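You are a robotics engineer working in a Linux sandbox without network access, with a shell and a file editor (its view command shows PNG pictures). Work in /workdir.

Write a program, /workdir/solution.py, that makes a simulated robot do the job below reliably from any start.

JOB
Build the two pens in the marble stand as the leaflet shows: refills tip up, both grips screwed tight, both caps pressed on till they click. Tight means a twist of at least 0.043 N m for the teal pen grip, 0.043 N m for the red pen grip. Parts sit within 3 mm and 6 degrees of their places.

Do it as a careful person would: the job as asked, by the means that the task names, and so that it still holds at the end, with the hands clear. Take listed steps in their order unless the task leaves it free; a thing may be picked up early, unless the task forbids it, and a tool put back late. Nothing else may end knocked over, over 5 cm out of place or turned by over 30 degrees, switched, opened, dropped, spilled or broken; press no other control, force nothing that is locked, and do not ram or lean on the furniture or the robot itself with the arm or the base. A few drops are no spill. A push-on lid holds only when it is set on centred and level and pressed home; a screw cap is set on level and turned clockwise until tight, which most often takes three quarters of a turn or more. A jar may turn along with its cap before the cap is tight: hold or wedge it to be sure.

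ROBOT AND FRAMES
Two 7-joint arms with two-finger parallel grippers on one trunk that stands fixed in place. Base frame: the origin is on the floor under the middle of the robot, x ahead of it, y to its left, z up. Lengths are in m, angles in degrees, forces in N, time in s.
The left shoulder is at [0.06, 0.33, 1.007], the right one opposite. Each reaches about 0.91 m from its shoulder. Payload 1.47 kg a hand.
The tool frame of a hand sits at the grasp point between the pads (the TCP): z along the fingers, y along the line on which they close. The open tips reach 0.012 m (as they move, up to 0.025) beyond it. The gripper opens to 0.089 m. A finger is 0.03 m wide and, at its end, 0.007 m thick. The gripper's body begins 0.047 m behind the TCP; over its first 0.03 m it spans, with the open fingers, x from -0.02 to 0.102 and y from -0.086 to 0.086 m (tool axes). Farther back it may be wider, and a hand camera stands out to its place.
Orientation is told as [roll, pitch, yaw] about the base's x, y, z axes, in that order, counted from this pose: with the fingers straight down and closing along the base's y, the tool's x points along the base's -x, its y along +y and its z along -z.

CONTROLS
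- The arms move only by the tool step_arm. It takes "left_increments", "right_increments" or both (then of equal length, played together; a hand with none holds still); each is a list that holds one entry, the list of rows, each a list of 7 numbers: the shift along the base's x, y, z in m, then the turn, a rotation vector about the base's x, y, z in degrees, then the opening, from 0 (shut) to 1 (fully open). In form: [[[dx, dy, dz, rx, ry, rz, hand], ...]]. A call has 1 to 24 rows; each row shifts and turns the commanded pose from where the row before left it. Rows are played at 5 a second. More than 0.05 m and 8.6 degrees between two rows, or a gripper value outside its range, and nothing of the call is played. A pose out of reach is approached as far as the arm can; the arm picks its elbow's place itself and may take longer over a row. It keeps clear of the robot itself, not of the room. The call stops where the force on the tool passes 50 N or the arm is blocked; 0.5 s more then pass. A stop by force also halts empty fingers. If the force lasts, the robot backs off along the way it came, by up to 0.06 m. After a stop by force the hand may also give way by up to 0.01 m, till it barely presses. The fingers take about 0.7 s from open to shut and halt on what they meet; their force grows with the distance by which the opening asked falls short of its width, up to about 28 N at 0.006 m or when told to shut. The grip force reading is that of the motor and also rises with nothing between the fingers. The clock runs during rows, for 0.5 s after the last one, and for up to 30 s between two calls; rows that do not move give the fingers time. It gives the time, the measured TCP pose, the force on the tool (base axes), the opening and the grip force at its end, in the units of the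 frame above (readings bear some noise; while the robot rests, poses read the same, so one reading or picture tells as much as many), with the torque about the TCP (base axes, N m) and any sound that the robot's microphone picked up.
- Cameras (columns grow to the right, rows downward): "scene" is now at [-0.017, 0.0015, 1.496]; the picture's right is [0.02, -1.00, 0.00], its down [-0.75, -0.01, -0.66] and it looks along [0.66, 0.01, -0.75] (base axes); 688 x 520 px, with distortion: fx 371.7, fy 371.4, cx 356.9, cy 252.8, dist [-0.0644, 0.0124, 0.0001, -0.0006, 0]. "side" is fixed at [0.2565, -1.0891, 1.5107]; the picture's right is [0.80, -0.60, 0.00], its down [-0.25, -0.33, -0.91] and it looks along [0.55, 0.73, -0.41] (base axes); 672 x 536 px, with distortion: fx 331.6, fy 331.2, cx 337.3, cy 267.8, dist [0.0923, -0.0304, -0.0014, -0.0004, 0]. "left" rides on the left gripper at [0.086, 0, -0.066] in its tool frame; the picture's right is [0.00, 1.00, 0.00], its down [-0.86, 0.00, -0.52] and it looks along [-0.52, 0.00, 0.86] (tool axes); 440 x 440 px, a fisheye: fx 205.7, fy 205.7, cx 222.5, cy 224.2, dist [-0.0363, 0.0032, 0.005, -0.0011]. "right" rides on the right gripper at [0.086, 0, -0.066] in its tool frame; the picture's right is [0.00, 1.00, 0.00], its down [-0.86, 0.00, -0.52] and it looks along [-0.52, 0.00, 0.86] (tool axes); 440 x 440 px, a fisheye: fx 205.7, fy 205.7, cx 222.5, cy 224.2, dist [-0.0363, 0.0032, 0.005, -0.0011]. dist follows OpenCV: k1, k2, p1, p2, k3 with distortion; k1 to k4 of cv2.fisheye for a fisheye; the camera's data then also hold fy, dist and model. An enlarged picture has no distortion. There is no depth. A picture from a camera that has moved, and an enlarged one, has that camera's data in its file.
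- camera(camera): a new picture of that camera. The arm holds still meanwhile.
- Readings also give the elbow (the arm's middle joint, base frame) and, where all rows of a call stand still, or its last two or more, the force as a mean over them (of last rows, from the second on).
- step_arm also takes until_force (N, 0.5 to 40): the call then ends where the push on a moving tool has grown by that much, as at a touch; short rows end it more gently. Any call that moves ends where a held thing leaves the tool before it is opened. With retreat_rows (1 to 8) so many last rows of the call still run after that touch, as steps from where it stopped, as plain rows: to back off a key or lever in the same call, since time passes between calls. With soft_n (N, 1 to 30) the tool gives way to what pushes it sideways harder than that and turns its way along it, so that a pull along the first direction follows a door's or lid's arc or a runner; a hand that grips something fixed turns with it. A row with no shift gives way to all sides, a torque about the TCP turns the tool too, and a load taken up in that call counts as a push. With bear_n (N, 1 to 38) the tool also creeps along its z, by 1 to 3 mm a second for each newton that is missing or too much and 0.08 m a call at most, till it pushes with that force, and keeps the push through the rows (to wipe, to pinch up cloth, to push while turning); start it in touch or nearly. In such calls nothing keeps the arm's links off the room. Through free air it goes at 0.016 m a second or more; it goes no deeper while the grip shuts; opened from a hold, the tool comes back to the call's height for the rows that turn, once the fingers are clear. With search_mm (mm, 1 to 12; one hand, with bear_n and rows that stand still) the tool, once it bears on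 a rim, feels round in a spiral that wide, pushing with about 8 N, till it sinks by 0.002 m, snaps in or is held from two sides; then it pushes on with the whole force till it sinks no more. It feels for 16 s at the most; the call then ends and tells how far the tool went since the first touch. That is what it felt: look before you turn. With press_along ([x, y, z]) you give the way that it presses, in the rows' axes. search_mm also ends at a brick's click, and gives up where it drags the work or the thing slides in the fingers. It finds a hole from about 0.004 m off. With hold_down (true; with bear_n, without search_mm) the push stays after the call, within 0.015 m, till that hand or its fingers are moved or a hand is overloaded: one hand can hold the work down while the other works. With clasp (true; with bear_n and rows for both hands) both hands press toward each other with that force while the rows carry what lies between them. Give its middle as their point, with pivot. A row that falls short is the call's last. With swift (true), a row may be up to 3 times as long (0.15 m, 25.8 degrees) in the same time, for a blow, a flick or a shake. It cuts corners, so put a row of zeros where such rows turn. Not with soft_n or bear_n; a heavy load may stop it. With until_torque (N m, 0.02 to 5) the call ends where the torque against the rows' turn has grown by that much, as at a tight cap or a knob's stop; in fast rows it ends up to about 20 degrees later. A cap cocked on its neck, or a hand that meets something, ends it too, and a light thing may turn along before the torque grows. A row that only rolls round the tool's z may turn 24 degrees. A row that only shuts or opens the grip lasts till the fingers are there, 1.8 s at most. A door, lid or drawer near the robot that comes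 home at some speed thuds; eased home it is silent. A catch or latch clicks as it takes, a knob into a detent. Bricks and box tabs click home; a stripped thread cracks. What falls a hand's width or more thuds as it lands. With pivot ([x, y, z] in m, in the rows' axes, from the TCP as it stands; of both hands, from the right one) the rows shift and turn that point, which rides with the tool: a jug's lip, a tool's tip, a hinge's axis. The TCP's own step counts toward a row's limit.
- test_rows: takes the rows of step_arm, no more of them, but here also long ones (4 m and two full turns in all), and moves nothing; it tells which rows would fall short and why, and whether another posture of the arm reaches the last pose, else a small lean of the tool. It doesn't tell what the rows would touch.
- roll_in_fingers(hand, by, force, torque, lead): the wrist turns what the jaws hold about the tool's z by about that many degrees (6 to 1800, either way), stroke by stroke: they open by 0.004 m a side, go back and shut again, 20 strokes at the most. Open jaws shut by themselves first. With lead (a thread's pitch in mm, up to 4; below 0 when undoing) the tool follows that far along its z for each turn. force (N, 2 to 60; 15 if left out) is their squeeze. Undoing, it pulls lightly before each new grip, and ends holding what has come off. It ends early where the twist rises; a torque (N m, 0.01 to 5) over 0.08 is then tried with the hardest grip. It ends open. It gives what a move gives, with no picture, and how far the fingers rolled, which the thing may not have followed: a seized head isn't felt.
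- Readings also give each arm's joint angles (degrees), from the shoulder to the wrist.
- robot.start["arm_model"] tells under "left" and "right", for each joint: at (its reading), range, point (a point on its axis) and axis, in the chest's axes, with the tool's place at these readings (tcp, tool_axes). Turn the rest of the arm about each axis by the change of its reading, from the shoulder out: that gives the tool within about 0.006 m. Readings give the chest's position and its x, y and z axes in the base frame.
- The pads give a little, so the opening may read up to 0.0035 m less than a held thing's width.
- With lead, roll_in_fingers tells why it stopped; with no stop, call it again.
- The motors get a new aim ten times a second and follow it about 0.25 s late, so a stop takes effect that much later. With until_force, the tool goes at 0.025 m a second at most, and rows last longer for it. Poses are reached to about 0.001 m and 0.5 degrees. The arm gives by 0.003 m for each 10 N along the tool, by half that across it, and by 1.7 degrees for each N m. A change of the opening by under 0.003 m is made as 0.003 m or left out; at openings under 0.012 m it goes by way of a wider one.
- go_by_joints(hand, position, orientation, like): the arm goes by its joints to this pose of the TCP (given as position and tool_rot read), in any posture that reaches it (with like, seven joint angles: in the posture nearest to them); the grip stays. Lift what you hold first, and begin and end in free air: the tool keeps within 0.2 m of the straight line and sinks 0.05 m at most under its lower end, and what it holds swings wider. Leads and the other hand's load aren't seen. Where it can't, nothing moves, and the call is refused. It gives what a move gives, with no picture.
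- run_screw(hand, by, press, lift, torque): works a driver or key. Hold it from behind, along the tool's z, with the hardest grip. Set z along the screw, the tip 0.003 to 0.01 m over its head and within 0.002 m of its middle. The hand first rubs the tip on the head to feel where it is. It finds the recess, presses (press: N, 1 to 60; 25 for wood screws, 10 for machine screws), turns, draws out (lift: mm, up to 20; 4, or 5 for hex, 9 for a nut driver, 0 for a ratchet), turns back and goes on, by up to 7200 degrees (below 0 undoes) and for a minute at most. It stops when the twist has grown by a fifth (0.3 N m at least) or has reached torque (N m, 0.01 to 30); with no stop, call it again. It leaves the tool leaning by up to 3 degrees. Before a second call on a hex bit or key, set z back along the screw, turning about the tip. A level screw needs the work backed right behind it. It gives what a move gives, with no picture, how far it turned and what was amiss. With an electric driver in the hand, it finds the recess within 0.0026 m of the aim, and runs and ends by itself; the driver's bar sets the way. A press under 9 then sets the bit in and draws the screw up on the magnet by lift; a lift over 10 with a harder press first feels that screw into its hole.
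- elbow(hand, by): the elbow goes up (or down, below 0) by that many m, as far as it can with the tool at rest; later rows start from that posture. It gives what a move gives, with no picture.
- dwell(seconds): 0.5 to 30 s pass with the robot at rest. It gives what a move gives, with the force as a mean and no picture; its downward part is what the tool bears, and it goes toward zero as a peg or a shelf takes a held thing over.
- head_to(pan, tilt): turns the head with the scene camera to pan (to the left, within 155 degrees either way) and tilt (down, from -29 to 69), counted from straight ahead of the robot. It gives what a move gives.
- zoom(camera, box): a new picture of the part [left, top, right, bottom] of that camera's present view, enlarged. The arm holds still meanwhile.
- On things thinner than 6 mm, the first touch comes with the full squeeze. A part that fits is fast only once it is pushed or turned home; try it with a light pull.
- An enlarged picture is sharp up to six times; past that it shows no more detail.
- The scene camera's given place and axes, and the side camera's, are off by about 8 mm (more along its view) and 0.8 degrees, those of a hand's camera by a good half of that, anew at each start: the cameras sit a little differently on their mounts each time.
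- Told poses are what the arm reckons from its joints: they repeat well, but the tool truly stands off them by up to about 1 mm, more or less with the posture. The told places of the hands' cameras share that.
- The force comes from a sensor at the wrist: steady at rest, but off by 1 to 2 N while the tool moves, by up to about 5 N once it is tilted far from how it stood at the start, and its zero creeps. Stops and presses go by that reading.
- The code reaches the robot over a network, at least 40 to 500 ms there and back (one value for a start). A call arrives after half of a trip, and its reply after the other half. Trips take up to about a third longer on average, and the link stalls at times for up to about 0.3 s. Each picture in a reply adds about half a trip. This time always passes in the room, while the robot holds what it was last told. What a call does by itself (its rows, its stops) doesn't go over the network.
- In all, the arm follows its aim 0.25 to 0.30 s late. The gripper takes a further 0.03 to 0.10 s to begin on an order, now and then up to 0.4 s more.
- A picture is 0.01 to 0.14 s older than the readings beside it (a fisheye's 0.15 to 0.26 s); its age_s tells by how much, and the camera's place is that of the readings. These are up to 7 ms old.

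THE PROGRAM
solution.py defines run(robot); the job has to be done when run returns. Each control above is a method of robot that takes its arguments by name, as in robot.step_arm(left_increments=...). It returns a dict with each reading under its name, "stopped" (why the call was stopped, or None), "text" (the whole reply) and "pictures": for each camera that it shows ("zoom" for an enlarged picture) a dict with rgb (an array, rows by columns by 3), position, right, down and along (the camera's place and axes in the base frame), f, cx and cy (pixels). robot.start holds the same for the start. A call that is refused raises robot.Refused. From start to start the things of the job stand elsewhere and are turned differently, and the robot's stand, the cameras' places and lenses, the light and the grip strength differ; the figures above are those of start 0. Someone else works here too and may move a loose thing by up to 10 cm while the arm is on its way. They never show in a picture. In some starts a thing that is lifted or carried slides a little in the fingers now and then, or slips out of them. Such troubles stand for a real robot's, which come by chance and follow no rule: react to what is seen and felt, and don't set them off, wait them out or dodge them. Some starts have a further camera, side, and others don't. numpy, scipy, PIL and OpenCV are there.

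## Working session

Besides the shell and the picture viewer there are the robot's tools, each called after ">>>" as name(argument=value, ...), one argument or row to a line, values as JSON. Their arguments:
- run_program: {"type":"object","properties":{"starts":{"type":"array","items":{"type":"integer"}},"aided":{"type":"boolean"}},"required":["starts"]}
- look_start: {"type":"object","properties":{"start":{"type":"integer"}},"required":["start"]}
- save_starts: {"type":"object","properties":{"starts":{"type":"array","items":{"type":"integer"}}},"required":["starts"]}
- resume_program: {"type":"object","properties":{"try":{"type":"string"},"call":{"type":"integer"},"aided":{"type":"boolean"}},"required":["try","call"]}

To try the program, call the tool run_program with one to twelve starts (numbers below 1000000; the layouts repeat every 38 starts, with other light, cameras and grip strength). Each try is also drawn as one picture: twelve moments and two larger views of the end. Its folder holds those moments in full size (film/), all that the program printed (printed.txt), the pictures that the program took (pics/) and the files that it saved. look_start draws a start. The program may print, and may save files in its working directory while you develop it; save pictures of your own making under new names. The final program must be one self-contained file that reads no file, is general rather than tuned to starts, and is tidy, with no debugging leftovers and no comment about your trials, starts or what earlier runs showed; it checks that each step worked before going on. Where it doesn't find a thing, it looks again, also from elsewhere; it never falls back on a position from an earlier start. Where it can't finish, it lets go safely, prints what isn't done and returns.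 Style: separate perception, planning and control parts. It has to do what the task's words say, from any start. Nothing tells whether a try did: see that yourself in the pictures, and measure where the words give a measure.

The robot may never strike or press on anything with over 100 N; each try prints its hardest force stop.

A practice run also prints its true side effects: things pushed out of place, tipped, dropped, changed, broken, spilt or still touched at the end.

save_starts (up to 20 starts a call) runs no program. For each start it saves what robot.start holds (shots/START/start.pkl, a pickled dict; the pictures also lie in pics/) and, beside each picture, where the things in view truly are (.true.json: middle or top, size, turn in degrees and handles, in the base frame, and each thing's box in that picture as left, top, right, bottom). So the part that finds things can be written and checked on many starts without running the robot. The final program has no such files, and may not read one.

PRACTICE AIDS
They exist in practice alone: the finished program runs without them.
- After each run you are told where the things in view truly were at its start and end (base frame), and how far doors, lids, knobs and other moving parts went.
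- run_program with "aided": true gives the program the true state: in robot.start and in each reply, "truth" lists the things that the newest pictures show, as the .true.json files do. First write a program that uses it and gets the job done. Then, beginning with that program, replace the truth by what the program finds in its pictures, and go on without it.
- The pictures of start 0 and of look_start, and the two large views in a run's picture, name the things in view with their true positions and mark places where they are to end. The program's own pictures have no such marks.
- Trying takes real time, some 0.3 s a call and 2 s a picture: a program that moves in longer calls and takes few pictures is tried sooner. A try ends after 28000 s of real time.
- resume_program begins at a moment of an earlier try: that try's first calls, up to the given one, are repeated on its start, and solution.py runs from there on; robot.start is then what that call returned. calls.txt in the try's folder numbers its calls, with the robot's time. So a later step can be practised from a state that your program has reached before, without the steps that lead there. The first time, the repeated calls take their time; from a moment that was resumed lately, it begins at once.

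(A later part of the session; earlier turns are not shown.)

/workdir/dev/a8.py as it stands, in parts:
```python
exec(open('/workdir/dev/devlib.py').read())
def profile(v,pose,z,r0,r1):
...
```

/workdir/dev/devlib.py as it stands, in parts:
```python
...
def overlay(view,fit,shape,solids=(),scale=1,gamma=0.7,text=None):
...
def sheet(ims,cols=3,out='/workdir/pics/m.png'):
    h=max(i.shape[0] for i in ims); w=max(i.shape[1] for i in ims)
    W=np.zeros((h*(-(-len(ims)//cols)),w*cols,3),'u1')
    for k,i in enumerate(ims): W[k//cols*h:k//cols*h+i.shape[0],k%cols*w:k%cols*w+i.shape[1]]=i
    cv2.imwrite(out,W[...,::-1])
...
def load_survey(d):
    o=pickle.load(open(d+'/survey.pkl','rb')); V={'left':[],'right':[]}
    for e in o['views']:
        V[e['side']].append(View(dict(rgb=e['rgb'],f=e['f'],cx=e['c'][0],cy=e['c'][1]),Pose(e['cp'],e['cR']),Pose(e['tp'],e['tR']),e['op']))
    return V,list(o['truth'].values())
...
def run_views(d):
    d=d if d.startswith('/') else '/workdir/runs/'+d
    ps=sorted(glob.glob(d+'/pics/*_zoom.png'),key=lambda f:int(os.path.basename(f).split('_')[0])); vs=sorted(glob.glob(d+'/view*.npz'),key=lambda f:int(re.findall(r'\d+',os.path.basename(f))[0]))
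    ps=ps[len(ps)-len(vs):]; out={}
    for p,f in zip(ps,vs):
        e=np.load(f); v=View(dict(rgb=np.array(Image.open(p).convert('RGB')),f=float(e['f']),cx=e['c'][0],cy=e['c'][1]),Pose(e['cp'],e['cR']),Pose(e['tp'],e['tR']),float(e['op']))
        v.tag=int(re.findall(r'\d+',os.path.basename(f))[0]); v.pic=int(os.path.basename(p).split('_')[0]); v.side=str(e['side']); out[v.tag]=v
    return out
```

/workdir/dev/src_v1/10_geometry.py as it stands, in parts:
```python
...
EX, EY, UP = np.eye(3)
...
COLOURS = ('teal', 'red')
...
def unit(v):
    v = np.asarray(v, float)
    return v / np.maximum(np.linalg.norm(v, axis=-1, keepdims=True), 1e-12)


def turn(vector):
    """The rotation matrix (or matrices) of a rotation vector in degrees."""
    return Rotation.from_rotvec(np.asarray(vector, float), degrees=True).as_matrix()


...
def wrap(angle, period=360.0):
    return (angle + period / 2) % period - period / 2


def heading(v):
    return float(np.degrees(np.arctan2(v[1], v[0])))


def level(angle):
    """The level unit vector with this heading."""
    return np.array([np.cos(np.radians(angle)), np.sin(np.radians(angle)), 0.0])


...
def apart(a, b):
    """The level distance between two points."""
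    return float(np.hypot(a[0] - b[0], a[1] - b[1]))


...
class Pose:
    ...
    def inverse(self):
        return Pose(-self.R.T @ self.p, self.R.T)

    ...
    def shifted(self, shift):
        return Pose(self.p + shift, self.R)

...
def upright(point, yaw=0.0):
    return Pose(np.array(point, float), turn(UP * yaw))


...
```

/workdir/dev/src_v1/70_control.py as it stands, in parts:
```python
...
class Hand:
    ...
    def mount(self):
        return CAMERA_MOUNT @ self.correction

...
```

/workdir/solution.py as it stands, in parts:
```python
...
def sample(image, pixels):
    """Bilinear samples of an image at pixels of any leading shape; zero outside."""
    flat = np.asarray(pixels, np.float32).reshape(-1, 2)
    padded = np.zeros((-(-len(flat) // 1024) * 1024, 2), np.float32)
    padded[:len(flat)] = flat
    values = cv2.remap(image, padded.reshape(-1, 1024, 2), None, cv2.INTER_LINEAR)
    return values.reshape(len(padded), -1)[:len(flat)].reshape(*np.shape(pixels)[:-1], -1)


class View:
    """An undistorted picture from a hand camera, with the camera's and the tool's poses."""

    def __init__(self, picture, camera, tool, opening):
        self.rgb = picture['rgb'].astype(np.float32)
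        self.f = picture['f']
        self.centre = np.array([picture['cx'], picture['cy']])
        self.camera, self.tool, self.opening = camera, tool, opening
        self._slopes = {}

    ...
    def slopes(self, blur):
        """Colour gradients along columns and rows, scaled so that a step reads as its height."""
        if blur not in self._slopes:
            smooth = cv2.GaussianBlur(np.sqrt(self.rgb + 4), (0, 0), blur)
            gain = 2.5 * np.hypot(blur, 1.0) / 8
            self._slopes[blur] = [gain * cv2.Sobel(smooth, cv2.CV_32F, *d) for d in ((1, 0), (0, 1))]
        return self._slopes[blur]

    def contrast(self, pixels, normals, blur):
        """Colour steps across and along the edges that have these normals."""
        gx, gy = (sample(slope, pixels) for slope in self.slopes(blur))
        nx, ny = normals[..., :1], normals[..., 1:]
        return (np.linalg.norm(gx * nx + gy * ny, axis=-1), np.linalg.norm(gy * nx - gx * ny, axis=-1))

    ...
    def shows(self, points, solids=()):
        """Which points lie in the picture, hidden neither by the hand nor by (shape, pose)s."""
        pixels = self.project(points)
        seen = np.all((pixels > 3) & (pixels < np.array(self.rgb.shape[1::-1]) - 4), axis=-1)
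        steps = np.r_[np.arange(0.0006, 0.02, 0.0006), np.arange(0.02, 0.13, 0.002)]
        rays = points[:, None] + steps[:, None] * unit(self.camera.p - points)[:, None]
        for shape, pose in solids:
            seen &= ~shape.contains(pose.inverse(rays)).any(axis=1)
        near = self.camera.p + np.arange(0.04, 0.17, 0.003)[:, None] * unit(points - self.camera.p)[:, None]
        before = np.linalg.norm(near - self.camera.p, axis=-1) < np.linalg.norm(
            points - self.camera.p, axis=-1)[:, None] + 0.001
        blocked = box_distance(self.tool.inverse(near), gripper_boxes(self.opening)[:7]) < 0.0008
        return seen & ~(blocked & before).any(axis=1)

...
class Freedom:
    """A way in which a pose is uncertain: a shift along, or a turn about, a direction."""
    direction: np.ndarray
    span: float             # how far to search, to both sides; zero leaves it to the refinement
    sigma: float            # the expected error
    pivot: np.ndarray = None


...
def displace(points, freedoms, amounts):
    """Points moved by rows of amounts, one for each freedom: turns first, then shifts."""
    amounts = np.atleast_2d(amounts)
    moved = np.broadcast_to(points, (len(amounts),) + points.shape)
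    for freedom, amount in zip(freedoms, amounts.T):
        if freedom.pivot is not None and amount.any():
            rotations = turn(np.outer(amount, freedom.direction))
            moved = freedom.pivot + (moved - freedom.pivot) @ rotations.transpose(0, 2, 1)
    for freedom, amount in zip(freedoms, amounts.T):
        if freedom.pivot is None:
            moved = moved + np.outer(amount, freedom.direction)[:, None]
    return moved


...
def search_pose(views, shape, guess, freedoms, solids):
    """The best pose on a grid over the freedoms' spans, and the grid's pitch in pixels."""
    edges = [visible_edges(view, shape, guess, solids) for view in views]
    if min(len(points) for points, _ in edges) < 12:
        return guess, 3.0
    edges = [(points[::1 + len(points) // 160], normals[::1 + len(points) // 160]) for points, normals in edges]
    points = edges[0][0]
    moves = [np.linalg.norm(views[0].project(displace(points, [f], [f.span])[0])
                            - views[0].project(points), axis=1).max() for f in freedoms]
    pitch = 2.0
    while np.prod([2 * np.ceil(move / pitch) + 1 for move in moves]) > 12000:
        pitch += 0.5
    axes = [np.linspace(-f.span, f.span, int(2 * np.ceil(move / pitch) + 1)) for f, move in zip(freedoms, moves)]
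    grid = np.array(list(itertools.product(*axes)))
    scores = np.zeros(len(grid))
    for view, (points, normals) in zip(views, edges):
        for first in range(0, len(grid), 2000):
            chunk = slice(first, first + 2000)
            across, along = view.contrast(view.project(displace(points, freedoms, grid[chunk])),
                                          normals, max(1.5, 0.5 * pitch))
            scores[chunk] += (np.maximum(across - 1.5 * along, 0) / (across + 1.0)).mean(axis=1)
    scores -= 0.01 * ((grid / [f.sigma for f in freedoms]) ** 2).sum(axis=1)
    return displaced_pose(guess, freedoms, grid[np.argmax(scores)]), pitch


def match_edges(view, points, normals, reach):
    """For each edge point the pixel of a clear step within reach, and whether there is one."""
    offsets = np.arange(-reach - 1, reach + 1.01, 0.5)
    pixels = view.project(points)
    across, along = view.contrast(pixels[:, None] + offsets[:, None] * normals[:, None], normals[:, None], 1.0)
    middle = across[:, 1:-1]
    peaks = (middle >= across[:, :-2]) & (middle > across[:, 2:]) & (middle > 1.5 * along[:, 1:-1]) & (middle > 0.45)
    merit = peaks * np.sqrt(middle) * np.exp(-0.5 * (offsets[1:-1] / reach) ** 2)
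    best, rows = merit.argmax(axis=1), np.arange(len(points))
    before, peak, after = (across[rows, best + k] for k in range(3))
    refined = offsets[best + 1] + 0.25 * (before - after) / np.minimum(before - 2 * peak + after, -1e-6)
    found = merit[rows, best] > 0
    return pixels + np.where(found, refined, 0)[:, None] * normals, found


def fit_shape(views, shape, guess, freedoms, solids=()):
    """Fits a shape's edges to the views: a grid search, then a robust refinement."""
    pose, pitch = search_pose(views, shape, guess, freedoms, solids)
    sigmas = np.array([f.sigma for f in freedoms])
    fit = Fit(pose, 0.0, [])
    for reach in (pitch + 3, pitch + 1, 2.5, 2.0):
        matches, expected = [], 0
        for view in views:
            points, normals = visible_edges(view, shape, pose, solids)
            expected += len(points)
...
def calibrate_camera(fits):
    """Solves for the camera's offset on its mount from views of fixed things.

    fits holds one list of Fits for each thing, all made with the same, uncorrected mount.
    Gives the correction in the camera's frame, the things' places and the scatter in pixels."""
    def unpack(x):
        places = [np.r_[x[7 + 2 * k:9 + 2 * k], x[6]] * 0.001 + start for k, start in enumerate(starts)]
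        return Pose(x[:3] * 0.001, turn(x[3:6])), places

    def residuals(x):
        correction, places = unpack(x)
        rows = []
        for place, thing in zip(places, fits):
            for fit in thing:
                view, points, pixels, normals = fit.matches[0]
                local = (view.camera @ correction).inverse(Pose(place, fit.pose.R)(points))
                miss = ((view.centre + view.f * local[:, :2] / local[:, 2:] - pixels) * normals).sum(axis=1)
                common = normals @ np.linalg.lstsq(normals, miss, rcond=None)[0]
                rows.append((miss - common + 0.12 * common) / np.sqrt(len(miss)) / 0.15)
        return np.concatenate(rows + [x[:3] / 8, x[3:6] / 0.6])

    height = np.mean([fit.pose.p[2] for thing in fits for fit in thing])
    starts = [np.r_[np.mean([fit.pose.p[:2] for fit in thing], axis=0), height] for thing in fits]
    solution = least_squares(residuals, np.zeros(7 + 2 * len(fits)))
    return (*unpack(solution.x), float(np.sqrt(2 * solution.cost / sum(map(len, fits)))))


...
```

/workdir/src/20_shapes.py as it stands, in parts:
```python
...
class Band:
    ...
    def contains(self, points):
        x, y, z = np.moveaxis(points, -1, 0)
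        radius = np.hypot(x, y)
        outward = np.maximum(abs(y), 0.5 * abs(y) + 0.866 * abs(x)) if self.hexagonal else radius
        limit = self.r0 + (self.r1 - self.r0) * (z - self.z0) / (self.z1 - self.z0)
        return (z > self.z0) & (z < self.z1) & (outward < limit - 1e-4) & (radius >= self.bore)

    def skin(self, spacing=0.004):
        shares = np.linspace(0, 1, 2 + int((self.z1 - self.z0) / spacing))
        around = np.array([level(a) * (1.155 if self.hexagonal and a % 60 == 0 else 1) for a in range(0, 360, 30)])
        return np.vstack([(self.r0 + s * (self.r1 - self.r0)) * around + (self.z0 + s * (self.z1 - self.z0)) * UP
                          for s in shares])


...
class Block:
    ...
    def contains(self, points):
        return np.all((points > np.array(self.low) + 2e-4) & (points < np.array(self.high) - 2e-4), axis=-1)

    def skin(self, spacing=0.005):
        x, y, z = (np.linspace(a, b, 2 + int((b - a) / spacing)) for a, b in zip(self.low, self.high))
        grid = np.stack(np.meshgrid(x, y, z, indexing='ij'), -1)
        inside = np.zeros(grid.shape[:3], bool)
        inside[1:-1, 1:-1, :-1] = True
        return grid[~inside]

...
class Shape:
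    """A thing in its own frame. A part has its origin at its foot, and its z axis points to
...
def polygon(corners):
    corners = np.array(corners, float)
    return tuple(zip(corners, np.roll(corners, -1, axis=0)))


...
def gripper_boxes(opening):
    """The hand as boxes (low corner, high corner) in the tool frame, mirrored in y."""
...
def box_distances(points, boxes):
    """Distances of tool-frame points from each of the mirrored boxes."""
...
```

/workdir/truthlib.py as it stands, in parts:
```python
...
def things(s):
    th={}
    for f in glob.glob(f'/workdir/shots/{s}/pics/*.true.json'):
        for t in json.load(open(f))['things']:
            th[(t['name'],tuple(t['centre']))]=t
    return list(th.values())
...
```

View /workdir/pics/m.png

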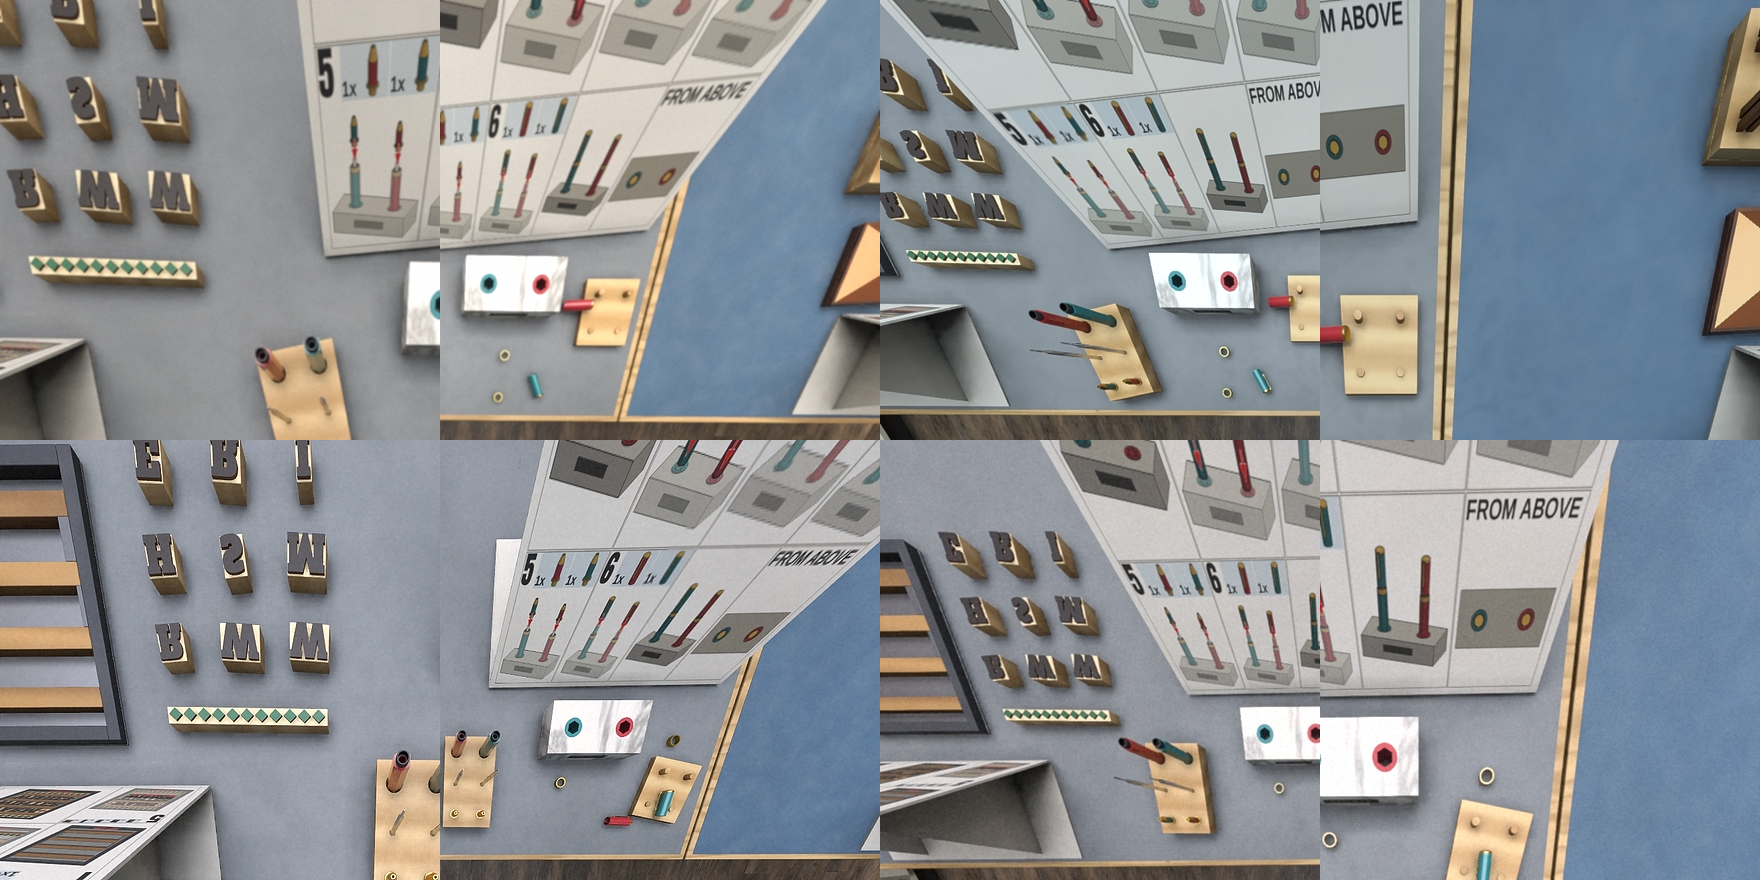

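```bash
cd /workdir; cat > src/30_vision.py <<'EOF'

# ======================================================================================
# Perception: pictures and the fitting of shapes to their edges
# ======================================================================================

def sample(image, pixels):
    """Bilinear samples of an image at pixels of any leading shape; zero outside."""
    flat = np.asarray(pixels, np.float32).reshape(-1, 2)
    padded = np.zeros((-(-len(flat) // 1024) * 1024, 2), np.float32)
    padded[:len(flat)] = flat
    values = cv2.remap(image, padded.reshape(-1, 1024, 2), None, cv2.INTER_LINEAR)
    return values.reshape(len(padded), -1)[:len(flat)].reshape(*np.shape(pixels)[:-1], -1)


def ramp(values, low, high):
    return np.clip((values - low) / (high - low), 0, 1)


class View:
    """An undistorted picture from a hand camera, with the camera's and the tool's poses."""

    def __init__(self, rgb, f, centre, camera, tool, opening):
        self.rgb, self.f, self.centre = rgb.astype(np.float32), f, np.array(centre)
        self.camera, self.tool, self.opening = camera, tool, opening
        self.size = np.array(rgb.shape[1::-1])
        self._slopes = {}

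    def project(self, points):
        local = (points - self.camera.p) @ self.camera.R
        return self.centre + self.f * local[..., :2] / np.maximum(local[..., 2:], 1e-3)

    def at_height(self, pixels, height):
        plane = (np.asarray(pixels, float) - self.centre) / self.f
        rays = np.concatenate([plane, np.ones_like(plane[..., :1])], -1) @ self.camera.R.T
        return self.camera.p + rays * (height - self.camera.p[2]) / rays[..., 2:]

    def pixel_size(self, point):
        return float((point - self.camera.p) @ self.camera.axis / self.f)

    @cached_property
    def tints(self):
        """For each colour that matters, how much each pixel has it, from 0 to 1."""
        smooth = cv2.GaussianBlur(self.rgb, (0, 0), 0.8)
        r, g, b = np.moveaxis(smooth / (smooth.max(axis=2, keepdims=True) + 12), 2, 0)
        return {'teal': ramp(np.minimum(g, b) - r - 0.6 * abs(g - b), 0.15, 0.35),
                'red': ramp(r - np.maximum(g, b) - 1.2 * np.maximum(g - b, 0), 0.12, 0.32),
                'blue': ramp(b - np.maximum(r, g) - np.maximum(g - r, 0), 0.08, 0.22),
                'wood': ramp(np.minimum(r - g, g - b), 0.03, 0.08) * ramp(g, 0.5, 0.6)}

    def slopes(self, blur):
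        """Colour gradients along columns and rows, scaled so that a step reads as its height."""
        if blur not in self._slopes:
            smooth = cv2.GaussianBlur(np.sqrt(self.rgb + 4), (0, 0), blur)
            gain = 2.5 * np.hypot(blur, 1.0) / 8
            self._slopes[blur] = [gain * cv2.Sobel(smooth, cv2.CV_32F, *d) for d in ((1, 0), (0, 1))]
        return self._slopes[blur]

    def contrast(self, pixels, normals, blur):
        """Colour steps across and along the edges that have these normals."""
        return steps_across(*(sample(slope, pixels) for slope in self.slopes(blur)), normals)

    def normals(self, points, tangents):
        along = unit(self.project(points + 1e-4 * tangents) - self.project(points))
        return along[..., ::-1] * [1, -1]

    def shows(self, points, solids=()):
        """Which points lie in the picture, hidden neither by the hand nor by (shape, pose)s."""
        pixels = self.project(points)
        seen = np.all((pixels > 3) & (pixels < self.size - 4), axis=-1)
        toward_eye = unit(self.camera.p - points)[:, None]
        steps = np.r_[np.arange(0.0006, 0.012, 0.0006), np.arange(0.012, 0.14, 0.002)]
        rays = points[:, None] + steps[:, None] * toward_eye
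        for shape, pose in solids:
            local = pose.inverse(rays)
            near = np.all((local > shape.skin.min(axis=0)) & (local < shape.skin.max(axis=0)), axis=-1)
            near[near] = shape.contains(local[near])
            seen &= ~near.any(axis=1)
        steps = np.arange(0.04, 0.17, 0.003)
        before = steps < np.linalg.norm(points - self.camera.p, axis=-1)[:, None] + 0.001
        gaps = box_distances(self.tool.inverse(self.camera.p - steps[:, None] * toward_eye), gripper_boxes(self.opening)[:7])
        return seen & ~((gaps.min(axis=-1) < 0.0008) & before).any(axis=1)


def steps_across(gx, gy, normals):
    nx, ny = (normals[..., k:k + 1].astype(np.float32) for k in (0, 1))
    return np.linalg.norm(gx * nx + gy * ny, axis=-1), np.linalg.norm(gy * nx - gx * ny, axis=-1)


def edge_merit(across, along):
    """From 0 to 1: how clearly there is an edge that runs the expected way."""
    return np.maximum(across - 1.5 * along, 0) / (across + 1.0)


@dataclass(frozen=True)
class Freedom:
    """A way in which a pose is uncertain: a shift along, or a turn about, a direction."""
    direction: np.ndarray
    span: float             # how far to search, to both sides; zero leaves it to the refinement
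    sigma: float            # the expected error
    pivot: np.ndarray = None


def shifts(span, sigma=None):
    return [Freedom(d, span, sigma or span) for d in (EX, EY)]


def displace(points, freedoms, amounts):
    """Points moved by rows of amounts, one for each freedom: turns first, then shifts."""
    amounts = np.atleast_2d(amounts)
    moved = np.broadcast_to(points, (len(amounts),) + points.shape)
    shift = np.zeros((len(amounts), 3))
    for freedom, amount in zip(freedoms, amounts.T):
        if freedom.pivot is None:
            shift += np.outer(amount, freedom.direction)
        elif amount.any():
            rotations = turn(np.outer(amount, freedom.direction))
            moved = freedom.pivot + (moved - freedom.pivot) @ rotations.transpose(0, 2, 1)
    return moved + shift[:, None]


def displaced_pose(pose, freedoms, amounts):
    frame = displace(pose(np.vstack([np.zeros(3), np.eye(3)])), freedoms, amounts)[0]
    return Pose(frame[0], (frame[1:] - frame[0]).T)


@dataclass
class Fit:
    pose: Pose
    quality: float          # the share of the expected edges that were found
    matches: list           # for each view: (view, points in the shape's frame, pixels, normals)


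def visible_edges(view, shape, pose, solids):
    points, tangents = shape.edges(pose.inverse(view.camera.p), max(0.0006, 2 * view.pixel_size(pose.p)))
    points, tangents = pose(points), tangents @ pose.R.T
    seen = view.shows(points, [(shape, pose), *solids])
    return points[seen], view.normals(points[seen], tangents[seen])


def visible_paint(view, shape, pose, solids):
    points = pose(shape.paint(pose.inverse(view.camera.p)))
    return points[view.shows(points, solids)]


def tint_of(views, shape, pose, colour, solids=()):
    """How much of a colour a part's painted bands show, from 0 to 1."""
    seen = [(view, visible_paint(view, shape, pose, solids)) for view in views]
    values = [sample(view.tints[colour], view.project(points)) for view, points in seen if len(points)]
    return float(np.vstack(values).mean()) if values else 0.0


def search_grid(views, points, freedoms):
    """A grid over the freedoms' spans, and its pitch in pixels."""
    moves = [max(np.linalg.norm(view.project(displace(points, [f], [f.span])[0]) - view.project(points), axis=1).max()
                 for view in views) for f in freedoms]
    pitch = 2.0
    while np.prod([2 * np.round(move / pitch) + 1 for move in moves]) > 9000:
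        pitch += 0.5
    counts = [int(np.round(move / pitch)) for move in moves]
    axes = [np.arange(-count, count + 1) * f.span / max(count, 1) for f, count in zip(freedoms, counts)]
    return np.array(list(itertools.product(*axes))), pitch


def search_pose(views, shape, guess, freedoms, solids, colour):
    """The best pose on a grid over the freedoms' spans, and the grid's pitch in pixels."""
    edges = [(view, *visible_edges(view, shape, guess, solids)) for view in views]
    edges = [(view, points[::1 + len(points) // 120], normals[::1 + len(points) // 120])
             for view, points, normals in edges if len(points) >= 8]
    if not edges:
        return guess, 3.0
    grid, pitch = search_grid([view for view, _, _ in edges], edges[0][1], freedoms)
    scores = -0.01 * ((grid / [f.sigma for f in freedoms]) ** 2).sum(axis=1)
    for view, points, normals in edges:
        paint = visible_paint(view, shape, guess, solids) if colour else ()
        for first in range(0, len(grid), 2000):
            chunk = slice(first, first + 2000)
            pixels = view.project(displace(points, freedoms, grid[chunk]))
            scores[chunk] += edge_merit(*view.contrast(pixels, normals, max(1.2, 0.5 * pitch))).mean(axis=1)
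            if len(paint):
                pixels = view.project(displace(paint, freedoms, grid[chunk]))
                scores[chunk] += 0.4 * sample(view.tints[colour], pixels).mean(axis=(1, 2))
    return displaced_pose(guess, freedoms, grid[np.argmax(scores)]), pitch


def match_edges(view, points, normals, reach):
    """For each edge point the pixel of a clear step within reach, and whether there is one."""
    offsets = np.arange(-reach - 1, reach + 1.01, 0.5)
    pixels = view.project(points)
    across, along = view.contrast(pixels[:, None] + offsets[:, None] * normals[:, None], normals[:, None], 1.0)
    middle = across[:, 1:-1]
    peaks = (middle >= across[:, :-2]) & (middle > across[:, 2:]) & (middle > 1.5 * along[:, 1:-1]) & (middle > 0.45)
    merit = peaks * np.sqrt(middle) * np.exp(-0.5 * (offsets[1:-1] / reach) ** 2)
    best, rows = merit.argmax(axis=1), np.arange(len(points))
    before, peak, after = (across[rows, best + k] for k in range(3))
    refined = offsets[best + 1] + 0.25 * (before - after) / np.minimum(before - 2 * peak + after, -1e-6)
    found = merit[rows, best] > 0
    return pixels + np.where(found, refined, 0)[:, None] * normals, found


def fit_shape(views, shape, guess, freedoms, solids=(), colour=None):
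    """Fits a shape's edges to the views: a grid search, then a robust refinement."""
    pose, pitch = search_pose(views, shape, guess, freedoms, solids, colour)
    sigmas = np.array([f.sigma for f in freedoms])
    so_far = np.zeros(len(freedoms))
    fit = Fit(pose, 0.0, [])
    for reach in (pitch + 1.5, 2.5, 2.0):
        matches, expected = [], 0
        for view in views:
            points, normals = visible_edges(view, shape, pose, solids)
            expected += len(points)
            if len(points):
                pixels, found = match_edges(view, points, normals, reach)
                matches.append((view, points[found], pixels[found], normals[found]))
        if sum(len(match[1]) for match in matches) < 12:
            return Fit(pose, 0.0, [])
        here = [f if f.pivot is None else replace(f, pivot=pose(guess.inverse(f.pivot))) for f in freedoms]

        def misses(x):
            return np.concatenate([((view.project(displace(points, here, x * sigmas)[0]) - pixels) * normals).sum(axis=1)
                                   for view, points, pixels, normals in matches])

        def residuals(x):
            miss = misses(x)
            return np.r_[miss / (1 + miss ** 2) ** 0.25, 3 * (x + so_far)]

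        x = least_squares(residuals, np.zeros(len(freedoms)), max_nfev=10).x
        local = [(view, pose.inverse(points), pixels, normals) for view, points, pixels, normals in matches]
        pose, so_far = displaced_pose(pose, here, x * sigmas), so_far + x
        fit = Fit(pose, float((abs(misses(x)) < 1.5).sum() / max(expected, 24)), local)
    return fit


def calibrate_camera(fits):
    """Solves for the camera's offset on its mount from views of fixed things.

    fits holds one list of Fits for each thing, all made with the same, uncorrected mount.
    Gives the correction in the camera's frame, the things' places and the scatter in pixels."""
    def unpack(x):
        places = [np.r_[x[7 + 2 * k:9 + 2 * k], x[6]] * 0.001 + start for k, start in enumerate(starts)]
        return Pose(x[:3] * 0.001, turn(x[3:6])), places

    def residuals(x):
        correction, places = unpack(x)
        rows = []
        for place, thing in zip(places, fits):
            for fit in thing:
                view, points, pixels, normals = fit.matches[0]
                local = (view.camera @ correction).inverse(Pose(place, fit.pose.R)(points))
                miss = ((view.centre + view.f * local[:, :2] / local[:, 2:] - pixels) * normals).sum(axis=1)
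                common = normals @ np.linalg.lstsq(normals, miss, rcond=None)[0]
                rows.append((miss - common + 0.12 * common) / np.sqrt(len(miss)) / 0.15)
        return np.concatenate(rows + [x[:3] / 8, x[3:6] / 0.6])

    height = np.mean([fit.pose.p[2] for thing in fits for fit in thing])
    starts = [np.r_[np.mean([fit.pose.p[:2] for fit in thing], axis=0), height] for thing in fits]
    solution = least_squares(residuals, np.zeros(7 + 2 * len(fits)))
    return (*unpack(solution.x), float(np.sqrt(2 * solution.cost / sum(map(len, fits)))))
EOF
cat > src/40_survey.py <<'EOF'


# ======================================================================================
# Perception: finding things on the table
# ======================================================================================

PITCH = 0.001               # what a pixel of an overhead view covers on the table


def overhead_view(tiles, low, high, table):
    """Joins pictures from one place into a white-balanced one that looks straight down."""
    eye = tiles[0].camera.p
    columns, rows = np.round((np.array(high) - low)[::-1] / PITCH).astype(int)
    view = View(np.zeros((rows, columns, 3)), (eye[2] - table) / PITCH, (np.array(high) - eye[:2])[::-1] / PITCH,
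                Pose(eye, np.array([-EY, -EX, -UP]).T), tiles[0].tool, tiles[0].opening)
    ground = view.at_height(np.dstack(np.meshgrid(np.arange(columns), np.arange(rows))), table)
    total = np.zeros((rows, columns, 1), np.float32)
    for tile in tiles:
        pixels = tile.project(ground)
        inside = np.minimum(pixels - 1, tile.size - 2 - pixels).min(axis=2, keepdims=True)
        weight = (ramp(inside, 0, 30) ** 2 * (tile.f / 500) ** 4).astype(np.float32)
        rgb = sample(tile.rgb, pixels)
        shared = ((weight > 0) & (total > 0))[..., 0]
        if shared.sum() > 200:
            rgb *= np.median((view.rgb[shared] + 1) / (rgb[shared] + 1), axis=0)
        total += weight
        view.rgb += (rgb - view.rgb) * weight / np.maximum(total, 1e-12)
    colours = view.rgb[total[..., 0] > 0][::7]
    for _ in range(2):
        greyish = np.ptp(colours, axis=1) / (colours.max(axis=1) + 1)
        gain = 130 / np.median(colours[greyish <= np.percentile(greyish, 60)], axis=0)
        colours, view.rgb = colours * gain, view.rgb * gain.astype(np.float32)
    return view


def peaks(scores, count, floor, spacing):
    """Pixels of the highest local maxima."""
    highest = cv2.dilate(scores, np.ones((spacing, spacing), np.uint8))
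    rows, columns = np.nonzero((scores >= highest) & (scores > floor))
    return np.c_[columns, rows][np.argsort(-scores[rows, columns])[:count]]


def annulus(inner, outer):
    reach = np.arange(-int(outer) - 1, int(outer) + 2)
    radius = np.hypot(*np.meshgrid(reach, reach))
    kernel = ((radius >= inner) & (radius <= outer)).astype(np.float32)
    return kernel / kernel.sum()


def cover(view, solids, grow=0.003):
    """Which pixels these (shape, pose)s fill."""
    mask = np.zeros(view.rgb.shape[:2], np.uint8)
    for shape, pose in solids:
        points = LEAFLET_SHEET if shape is LEAFLET else shape.skin
        cv2.fillConvexPoly(mask, cv2.convexHull(view.project(pose(points)).astype(np.int32)), 1)
    return cv2.dilate(mask, np.ones((2 * int(grow / PITCH) + 1,) * 2, np.uint8)) > 0


def blobs(mask, least):
    """The pixels of each connected patch of at least so many, the largest first."""
    count, labels, stats, _ = cv2.connectedComponentsWithStats(mask.astype(np.uint8))
    order = [k for k in np.argsort(-stats[:, cv2.CC_STAT_AREA]) if k and stats[k, cv2.CC_STAT_AREA] >= least]
    return [np.argwhere(labels == k)[:, ::-1].astype(np.float32) for k in order[:8]]


def best_fit(fits, floor):
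    return max((fit for fit in fits if fit.quality > floor), key=lambda fit: fit.quality, default=None)


def find_stand(views, table):
    """The stand's pose, from a teal and a red collar that lie the right way apart."""
    fits = []
    for view in views:
        scale = 1 / view.pixel_size(np.r_[view.camera.p[:2], table + STAND_TOP])
        collars = []
        for colour in COLOURS:
            inner, outer = (cv2.filter2D(view.tints[colour], -1, annulus(a * scale, b * scale))
                            for a, b in ((0.010, 0.014), (0.017, 0.021)))
            collars.append(view.at_height(peaks(inner - outer, 3, 0.25, 15), table + STAND_TOP))
        for teal, red in itertools.product(*collars):
            if abs(apart(teal, red) - 0.090) < 0.012:
                guess = upright((teal + red) / 2 - STAND_TOP * UP, heading(teal - red) - 90)
                fits.append(fit_shape([view], STAND, guess, shifts(0.004) + [
                    Freedom(unit(guess.p - view.camera.p), 0.03, 0.03), Freedom(UP, 3, 5, guess.p)]))
    fit = best_fit(fits, 0.5)
    return fit and fit.pose


def find_leaflet(views, stand):
    """The leaflet that stands behind the stand."""
    guess = stand @ upright([0.085, 0.02, 0])
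    fit = fit_shape(views, LEAFLET, guess, [Freedom(stand.R[:, 0], 0.04, 0.06), Freedom(stand.R[:, 1], 0.1, 0.15),
                                            Freedom(UP, 12, 20, guess.p)], [(STAND, stand)])
    return fit.pose if fit.quality > 0.5 else None


def find_slab(views, shape, table, solids):
    """A wooden rack or board, from a patch of wood of about its size."""
    block = shape.body[0]
    area = np.prod((np.array(block.high) - block.low)[:2]) / PITCH ** 2
    fits = []
    for view in views:
        wood = cv2.morphologyEx((view.tints['wood'] > 0.5).astype(np.uint8), cv2.MORPH_CLOSE, np.ones((3, 3), np.uint8))
        wood = cv2.morphologyEx(wood, cv2.MORPH_OPEN, cv2.getStructuringElement(cv2.MORPH_ELLIPSE, (19, 19)))
        for pixels in blobs(wood & ~cover(view, solids, -0.0), 0.45 * area):
            middle, sides, angle = cv2.minAreaRect(pixels)
            place = view.at_height(middle, table + block.high[2]) - block.high[2] * UP
            if len(pixels) < 1.8 * area and not any(apart(place, fit.pose.p) < 0.02 and fit.quality > 0.7 for fit in fits):
                for yaw in (wrap(-angle, 180), wrap(90 - angle, 180)):
                    fits.append(fit_shape(views, shape, upright(place, yaw),
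                                          shifts(0.016, 0.03) + [Freedom(UP, 6, 12, place)], solids))
    fit = best_fit(fits, 0.6)
    return fit and fit.pose


def ring_places(view, hidden):
    """Pixels round which the edges run in a circle as wide as a ring."""
    gx, gy = view.slopes(1.0)
    radius = RING_BAND.r0 / PITCH
    scores = np.zeros(view.rgb.shape[:2], np.float32)
    for angle in range(0, 180, 15):
        normal = level(angle)[:2]
        merit = edge_merit(*steps_across(gx, gy, normal))
        for reach in (-radius, radius, -0.78 * radius, 0.78 * radius):
            scores += cv2.warpAffine(merit, np.c_[np.eye(2), reach * normal], tuple(view.size)) / 48
    return peaks(scores * ~hidden, 4, 0.22, 13)


def colour_places(view, colour, hidden, least):
    """The middle and the long direction, in pixels, of each patch of a colour."""
    mask = cv2.morphologyEx(((view.tints[colour] > 0.5) & ~hidden).astype(np.uint8), cv2.MORPH_CLOSE, np.ones((7, 7), np.uint8))
    places = []
    for pixels in blobs(mask, least):
        spreads, directions = np.linalg.eigh(np.cov(pixels.T))
        places.append((pixels.mean(axis=0), directions[:, 1], np.sqrt(12 * spreads[::-1]) * PITCH))
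    return places
EOF
python3 - <<'EOF'
import re
p='/workdir/dev/devlib.py'; s=open(p).read()
s=s.replace("View(dict(rgb=e['rgb'],f=e['f'],cx=e['c'][0],cy=e['c'][1]),","View(e['rgb'],e['f'],e['c'],")
s=s.replace("View(dict(rgb=np.array(Image.open(p).convert('RGB')),f=float(e['f']),cx=e['c'][0],cy=e['c'][1]),","View(np.array(Image.open(p).convert('RGB')),float(e['f']),e['c'],")
open(p,'w').write(s)
EOF
cat > dev/a9.py <<'EOF'
exec(open('/workdir/dev/devlib.py').read())
import time
ims=[]
for d in sys.argv[1:]:
    V,T=load_survey('/workdir/runs/'+d)
    t0=time.time()
    O=[overhead_view(V[s],(0.36,-0.44),(0.90,0.44),0.74) for s in V]; print('mosaic',time.time()-t0)
    S=[find_stand([o],0.74) for o in O]; print([ (s.p.round(4),round(s.yaw,1)) for s in S],time.time()-t0)
    for o,st in zip(O,S):
        # crude calibration for this test: shift the camera so that the stand is at the table height
        o.camera=o.camera.shifted(np.r_[S[0].p[:2],0.74]-st.p)
    st=upright(np.r_[S[0].p[:2],0.74],S[0].yaw)
    for top in (0.06,0.08,0.097,0.12,0.14):
        tp=np.array([top,0,0.265]); C=[-0.21*EY+0.6*tp,-0.21*EY,0.21*EY,0.21*EY+0.6*tp]
        LEAFLET=Shape(LEAFLET.body,(),(),polygon(C)[:3])
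        guess = st @ upright([0.085, 0.02, 0])
        f=fit_shape(O, LEAFLET, guess, [Freedom(st.R[:, 0], 0.04, 0.06), Freedom(st.R[:, 1], 0.1, 0.15),Freedom(UP, 12, 20, guess.p)], [(STAND, st)])
        print(top,'%.2f'%f.quality,(f.pose.p-st.p).round(3),round(f.pose.yaw,1))
    t0=time.time()
    r=find_slab(O,RACK,0.74,[(STAND,st)]); b=find_slab(O,BOARD,0.74,[(STAND,st)]+([(RACK,r)] if r else [])); print(r and (r.p.round(3),round(r.yaw)),b and (b.p.round(3),round(b.yaw)),time.time()-t0)
    for o in O:
        im=overlay(o,Fit(b,0,[]),BOARD) if b else o.rgb.clip(0,255).astype('u1')
        for p in ring_places(o,np.zeros(im.shape[:2],bool)): cv2.circle(im,tuple(map(int,p)),14,(255,0,255),1)
        t=o.tints; tm=np.dstack([t['red']*255+t['wood']*120,t['teal']*255+t['wood']*100,t['blue']*255]).clip(0,255).astype('u1')
        ims+= [im,tm]
sheet([cv2.resize(i,None,fx=0.55,fy=0.55,interpolation=cv2.INTER_AREA) for i in ims],4)
EOF
python3 dev/a9.py 023_start39 023_start123 023_start84 023_start67
```

```text
mosaic 0.8232126235961914
[(array([0.7196, 0.036 , 0.7502]), -0.5), (array([0.7234, 0.0404, 0.7434]), -0.3)] 1.186647653579712
0.06 0.71 [ 0.083 -0.028  0.   ] 4.4
0.08 0.79 [ 0.083 -0.028  0.   ] 4.4
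0.097 0.82 [ 0.083 -0.028  0.   ] 4.4
0.12 0.85 [ 0.083 -0.028  0.   ] 4.4
0.14 0.80 [ 0.083 -0.028  0.   ] 4.4
(array([0.603, 0.24 , 0.74 ]), 11) (array([ 0.685, -0.154,  0.74 ]), 0) 1.176969289779663
mosaic 0.8276424407958984
[(array([ 0.7214, -0.1178,  0.7381]), 0.1), (array([ 0.712 , -0.1112,  0.7377]), 0.2)] 1.2643654346466064
0.06 0.62 [ 0.081 -0.014  0.   ] 0.8
0.08 0.68 [ 0.081 -0.018  0.   ] 0.8
0.097 0.71 [ 0.081 -0.017  0.   ] 0.7
0.12 0.81 [ 0.081 -0.018  0.   ] 0.7
0.14 0.84 [ 0.081 -0.018  0.   ] 0.8
(array([0.632, 0.106, 0.74 ]), -1) (array([ 0.623, -0.298,  0.74 ]), -10) 1.019195556640625
mosaic 0.7378673553466797
[(array([ 0.7217, -0.0204,  0.747 ]), 0.0), (array([ 0.7201, -0.0192,  0.7409]), -0.0)] 1.0421922206878662
0.06 0.81 [ 0.109 -0.001  0.   ] 1.9
0.08 0.85 [ 0.109 -0.001  0.   ] 1.9
0.097 0.88 [ 0.109 -0.001  0.   ] 1.9
0.12 0.88 [ 0.109 -0.001  0.   ] 1.9
0.14 0.84 [ 0.109 -0.     0.   ] 2.0
(array([0.63 , 0.158, 0.74 ]), 13) (array([ 0.739, -0.224,  0.74 ]), 0) 0.913200855255127
mosaic 0.7374017238616943
[(array([ 0.7227, -0.0569,  0.7385]), -0.7), (array([ 0.7231, -0.069 ,  0.7505]), -0.3)] 1.2468373775482178
0.06 0.76 [0.133 0.005 0.   ] -10.9
0.08 0.77 [0.133 0.004 0.   ] -10.9
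0.097 0.77 [0.133 0.004 0.   ] -10.9
0.12 0.78 [0.133 0.004 0.   ] -11.0
0.14 0.87 [0.131 0.005 0.   ] -11.7
(array([0.677, 0.156, 0.74 ]), 20) (array([ 0.596, -0.235,  0.74 ]), 7) 1.1654975414276123
```

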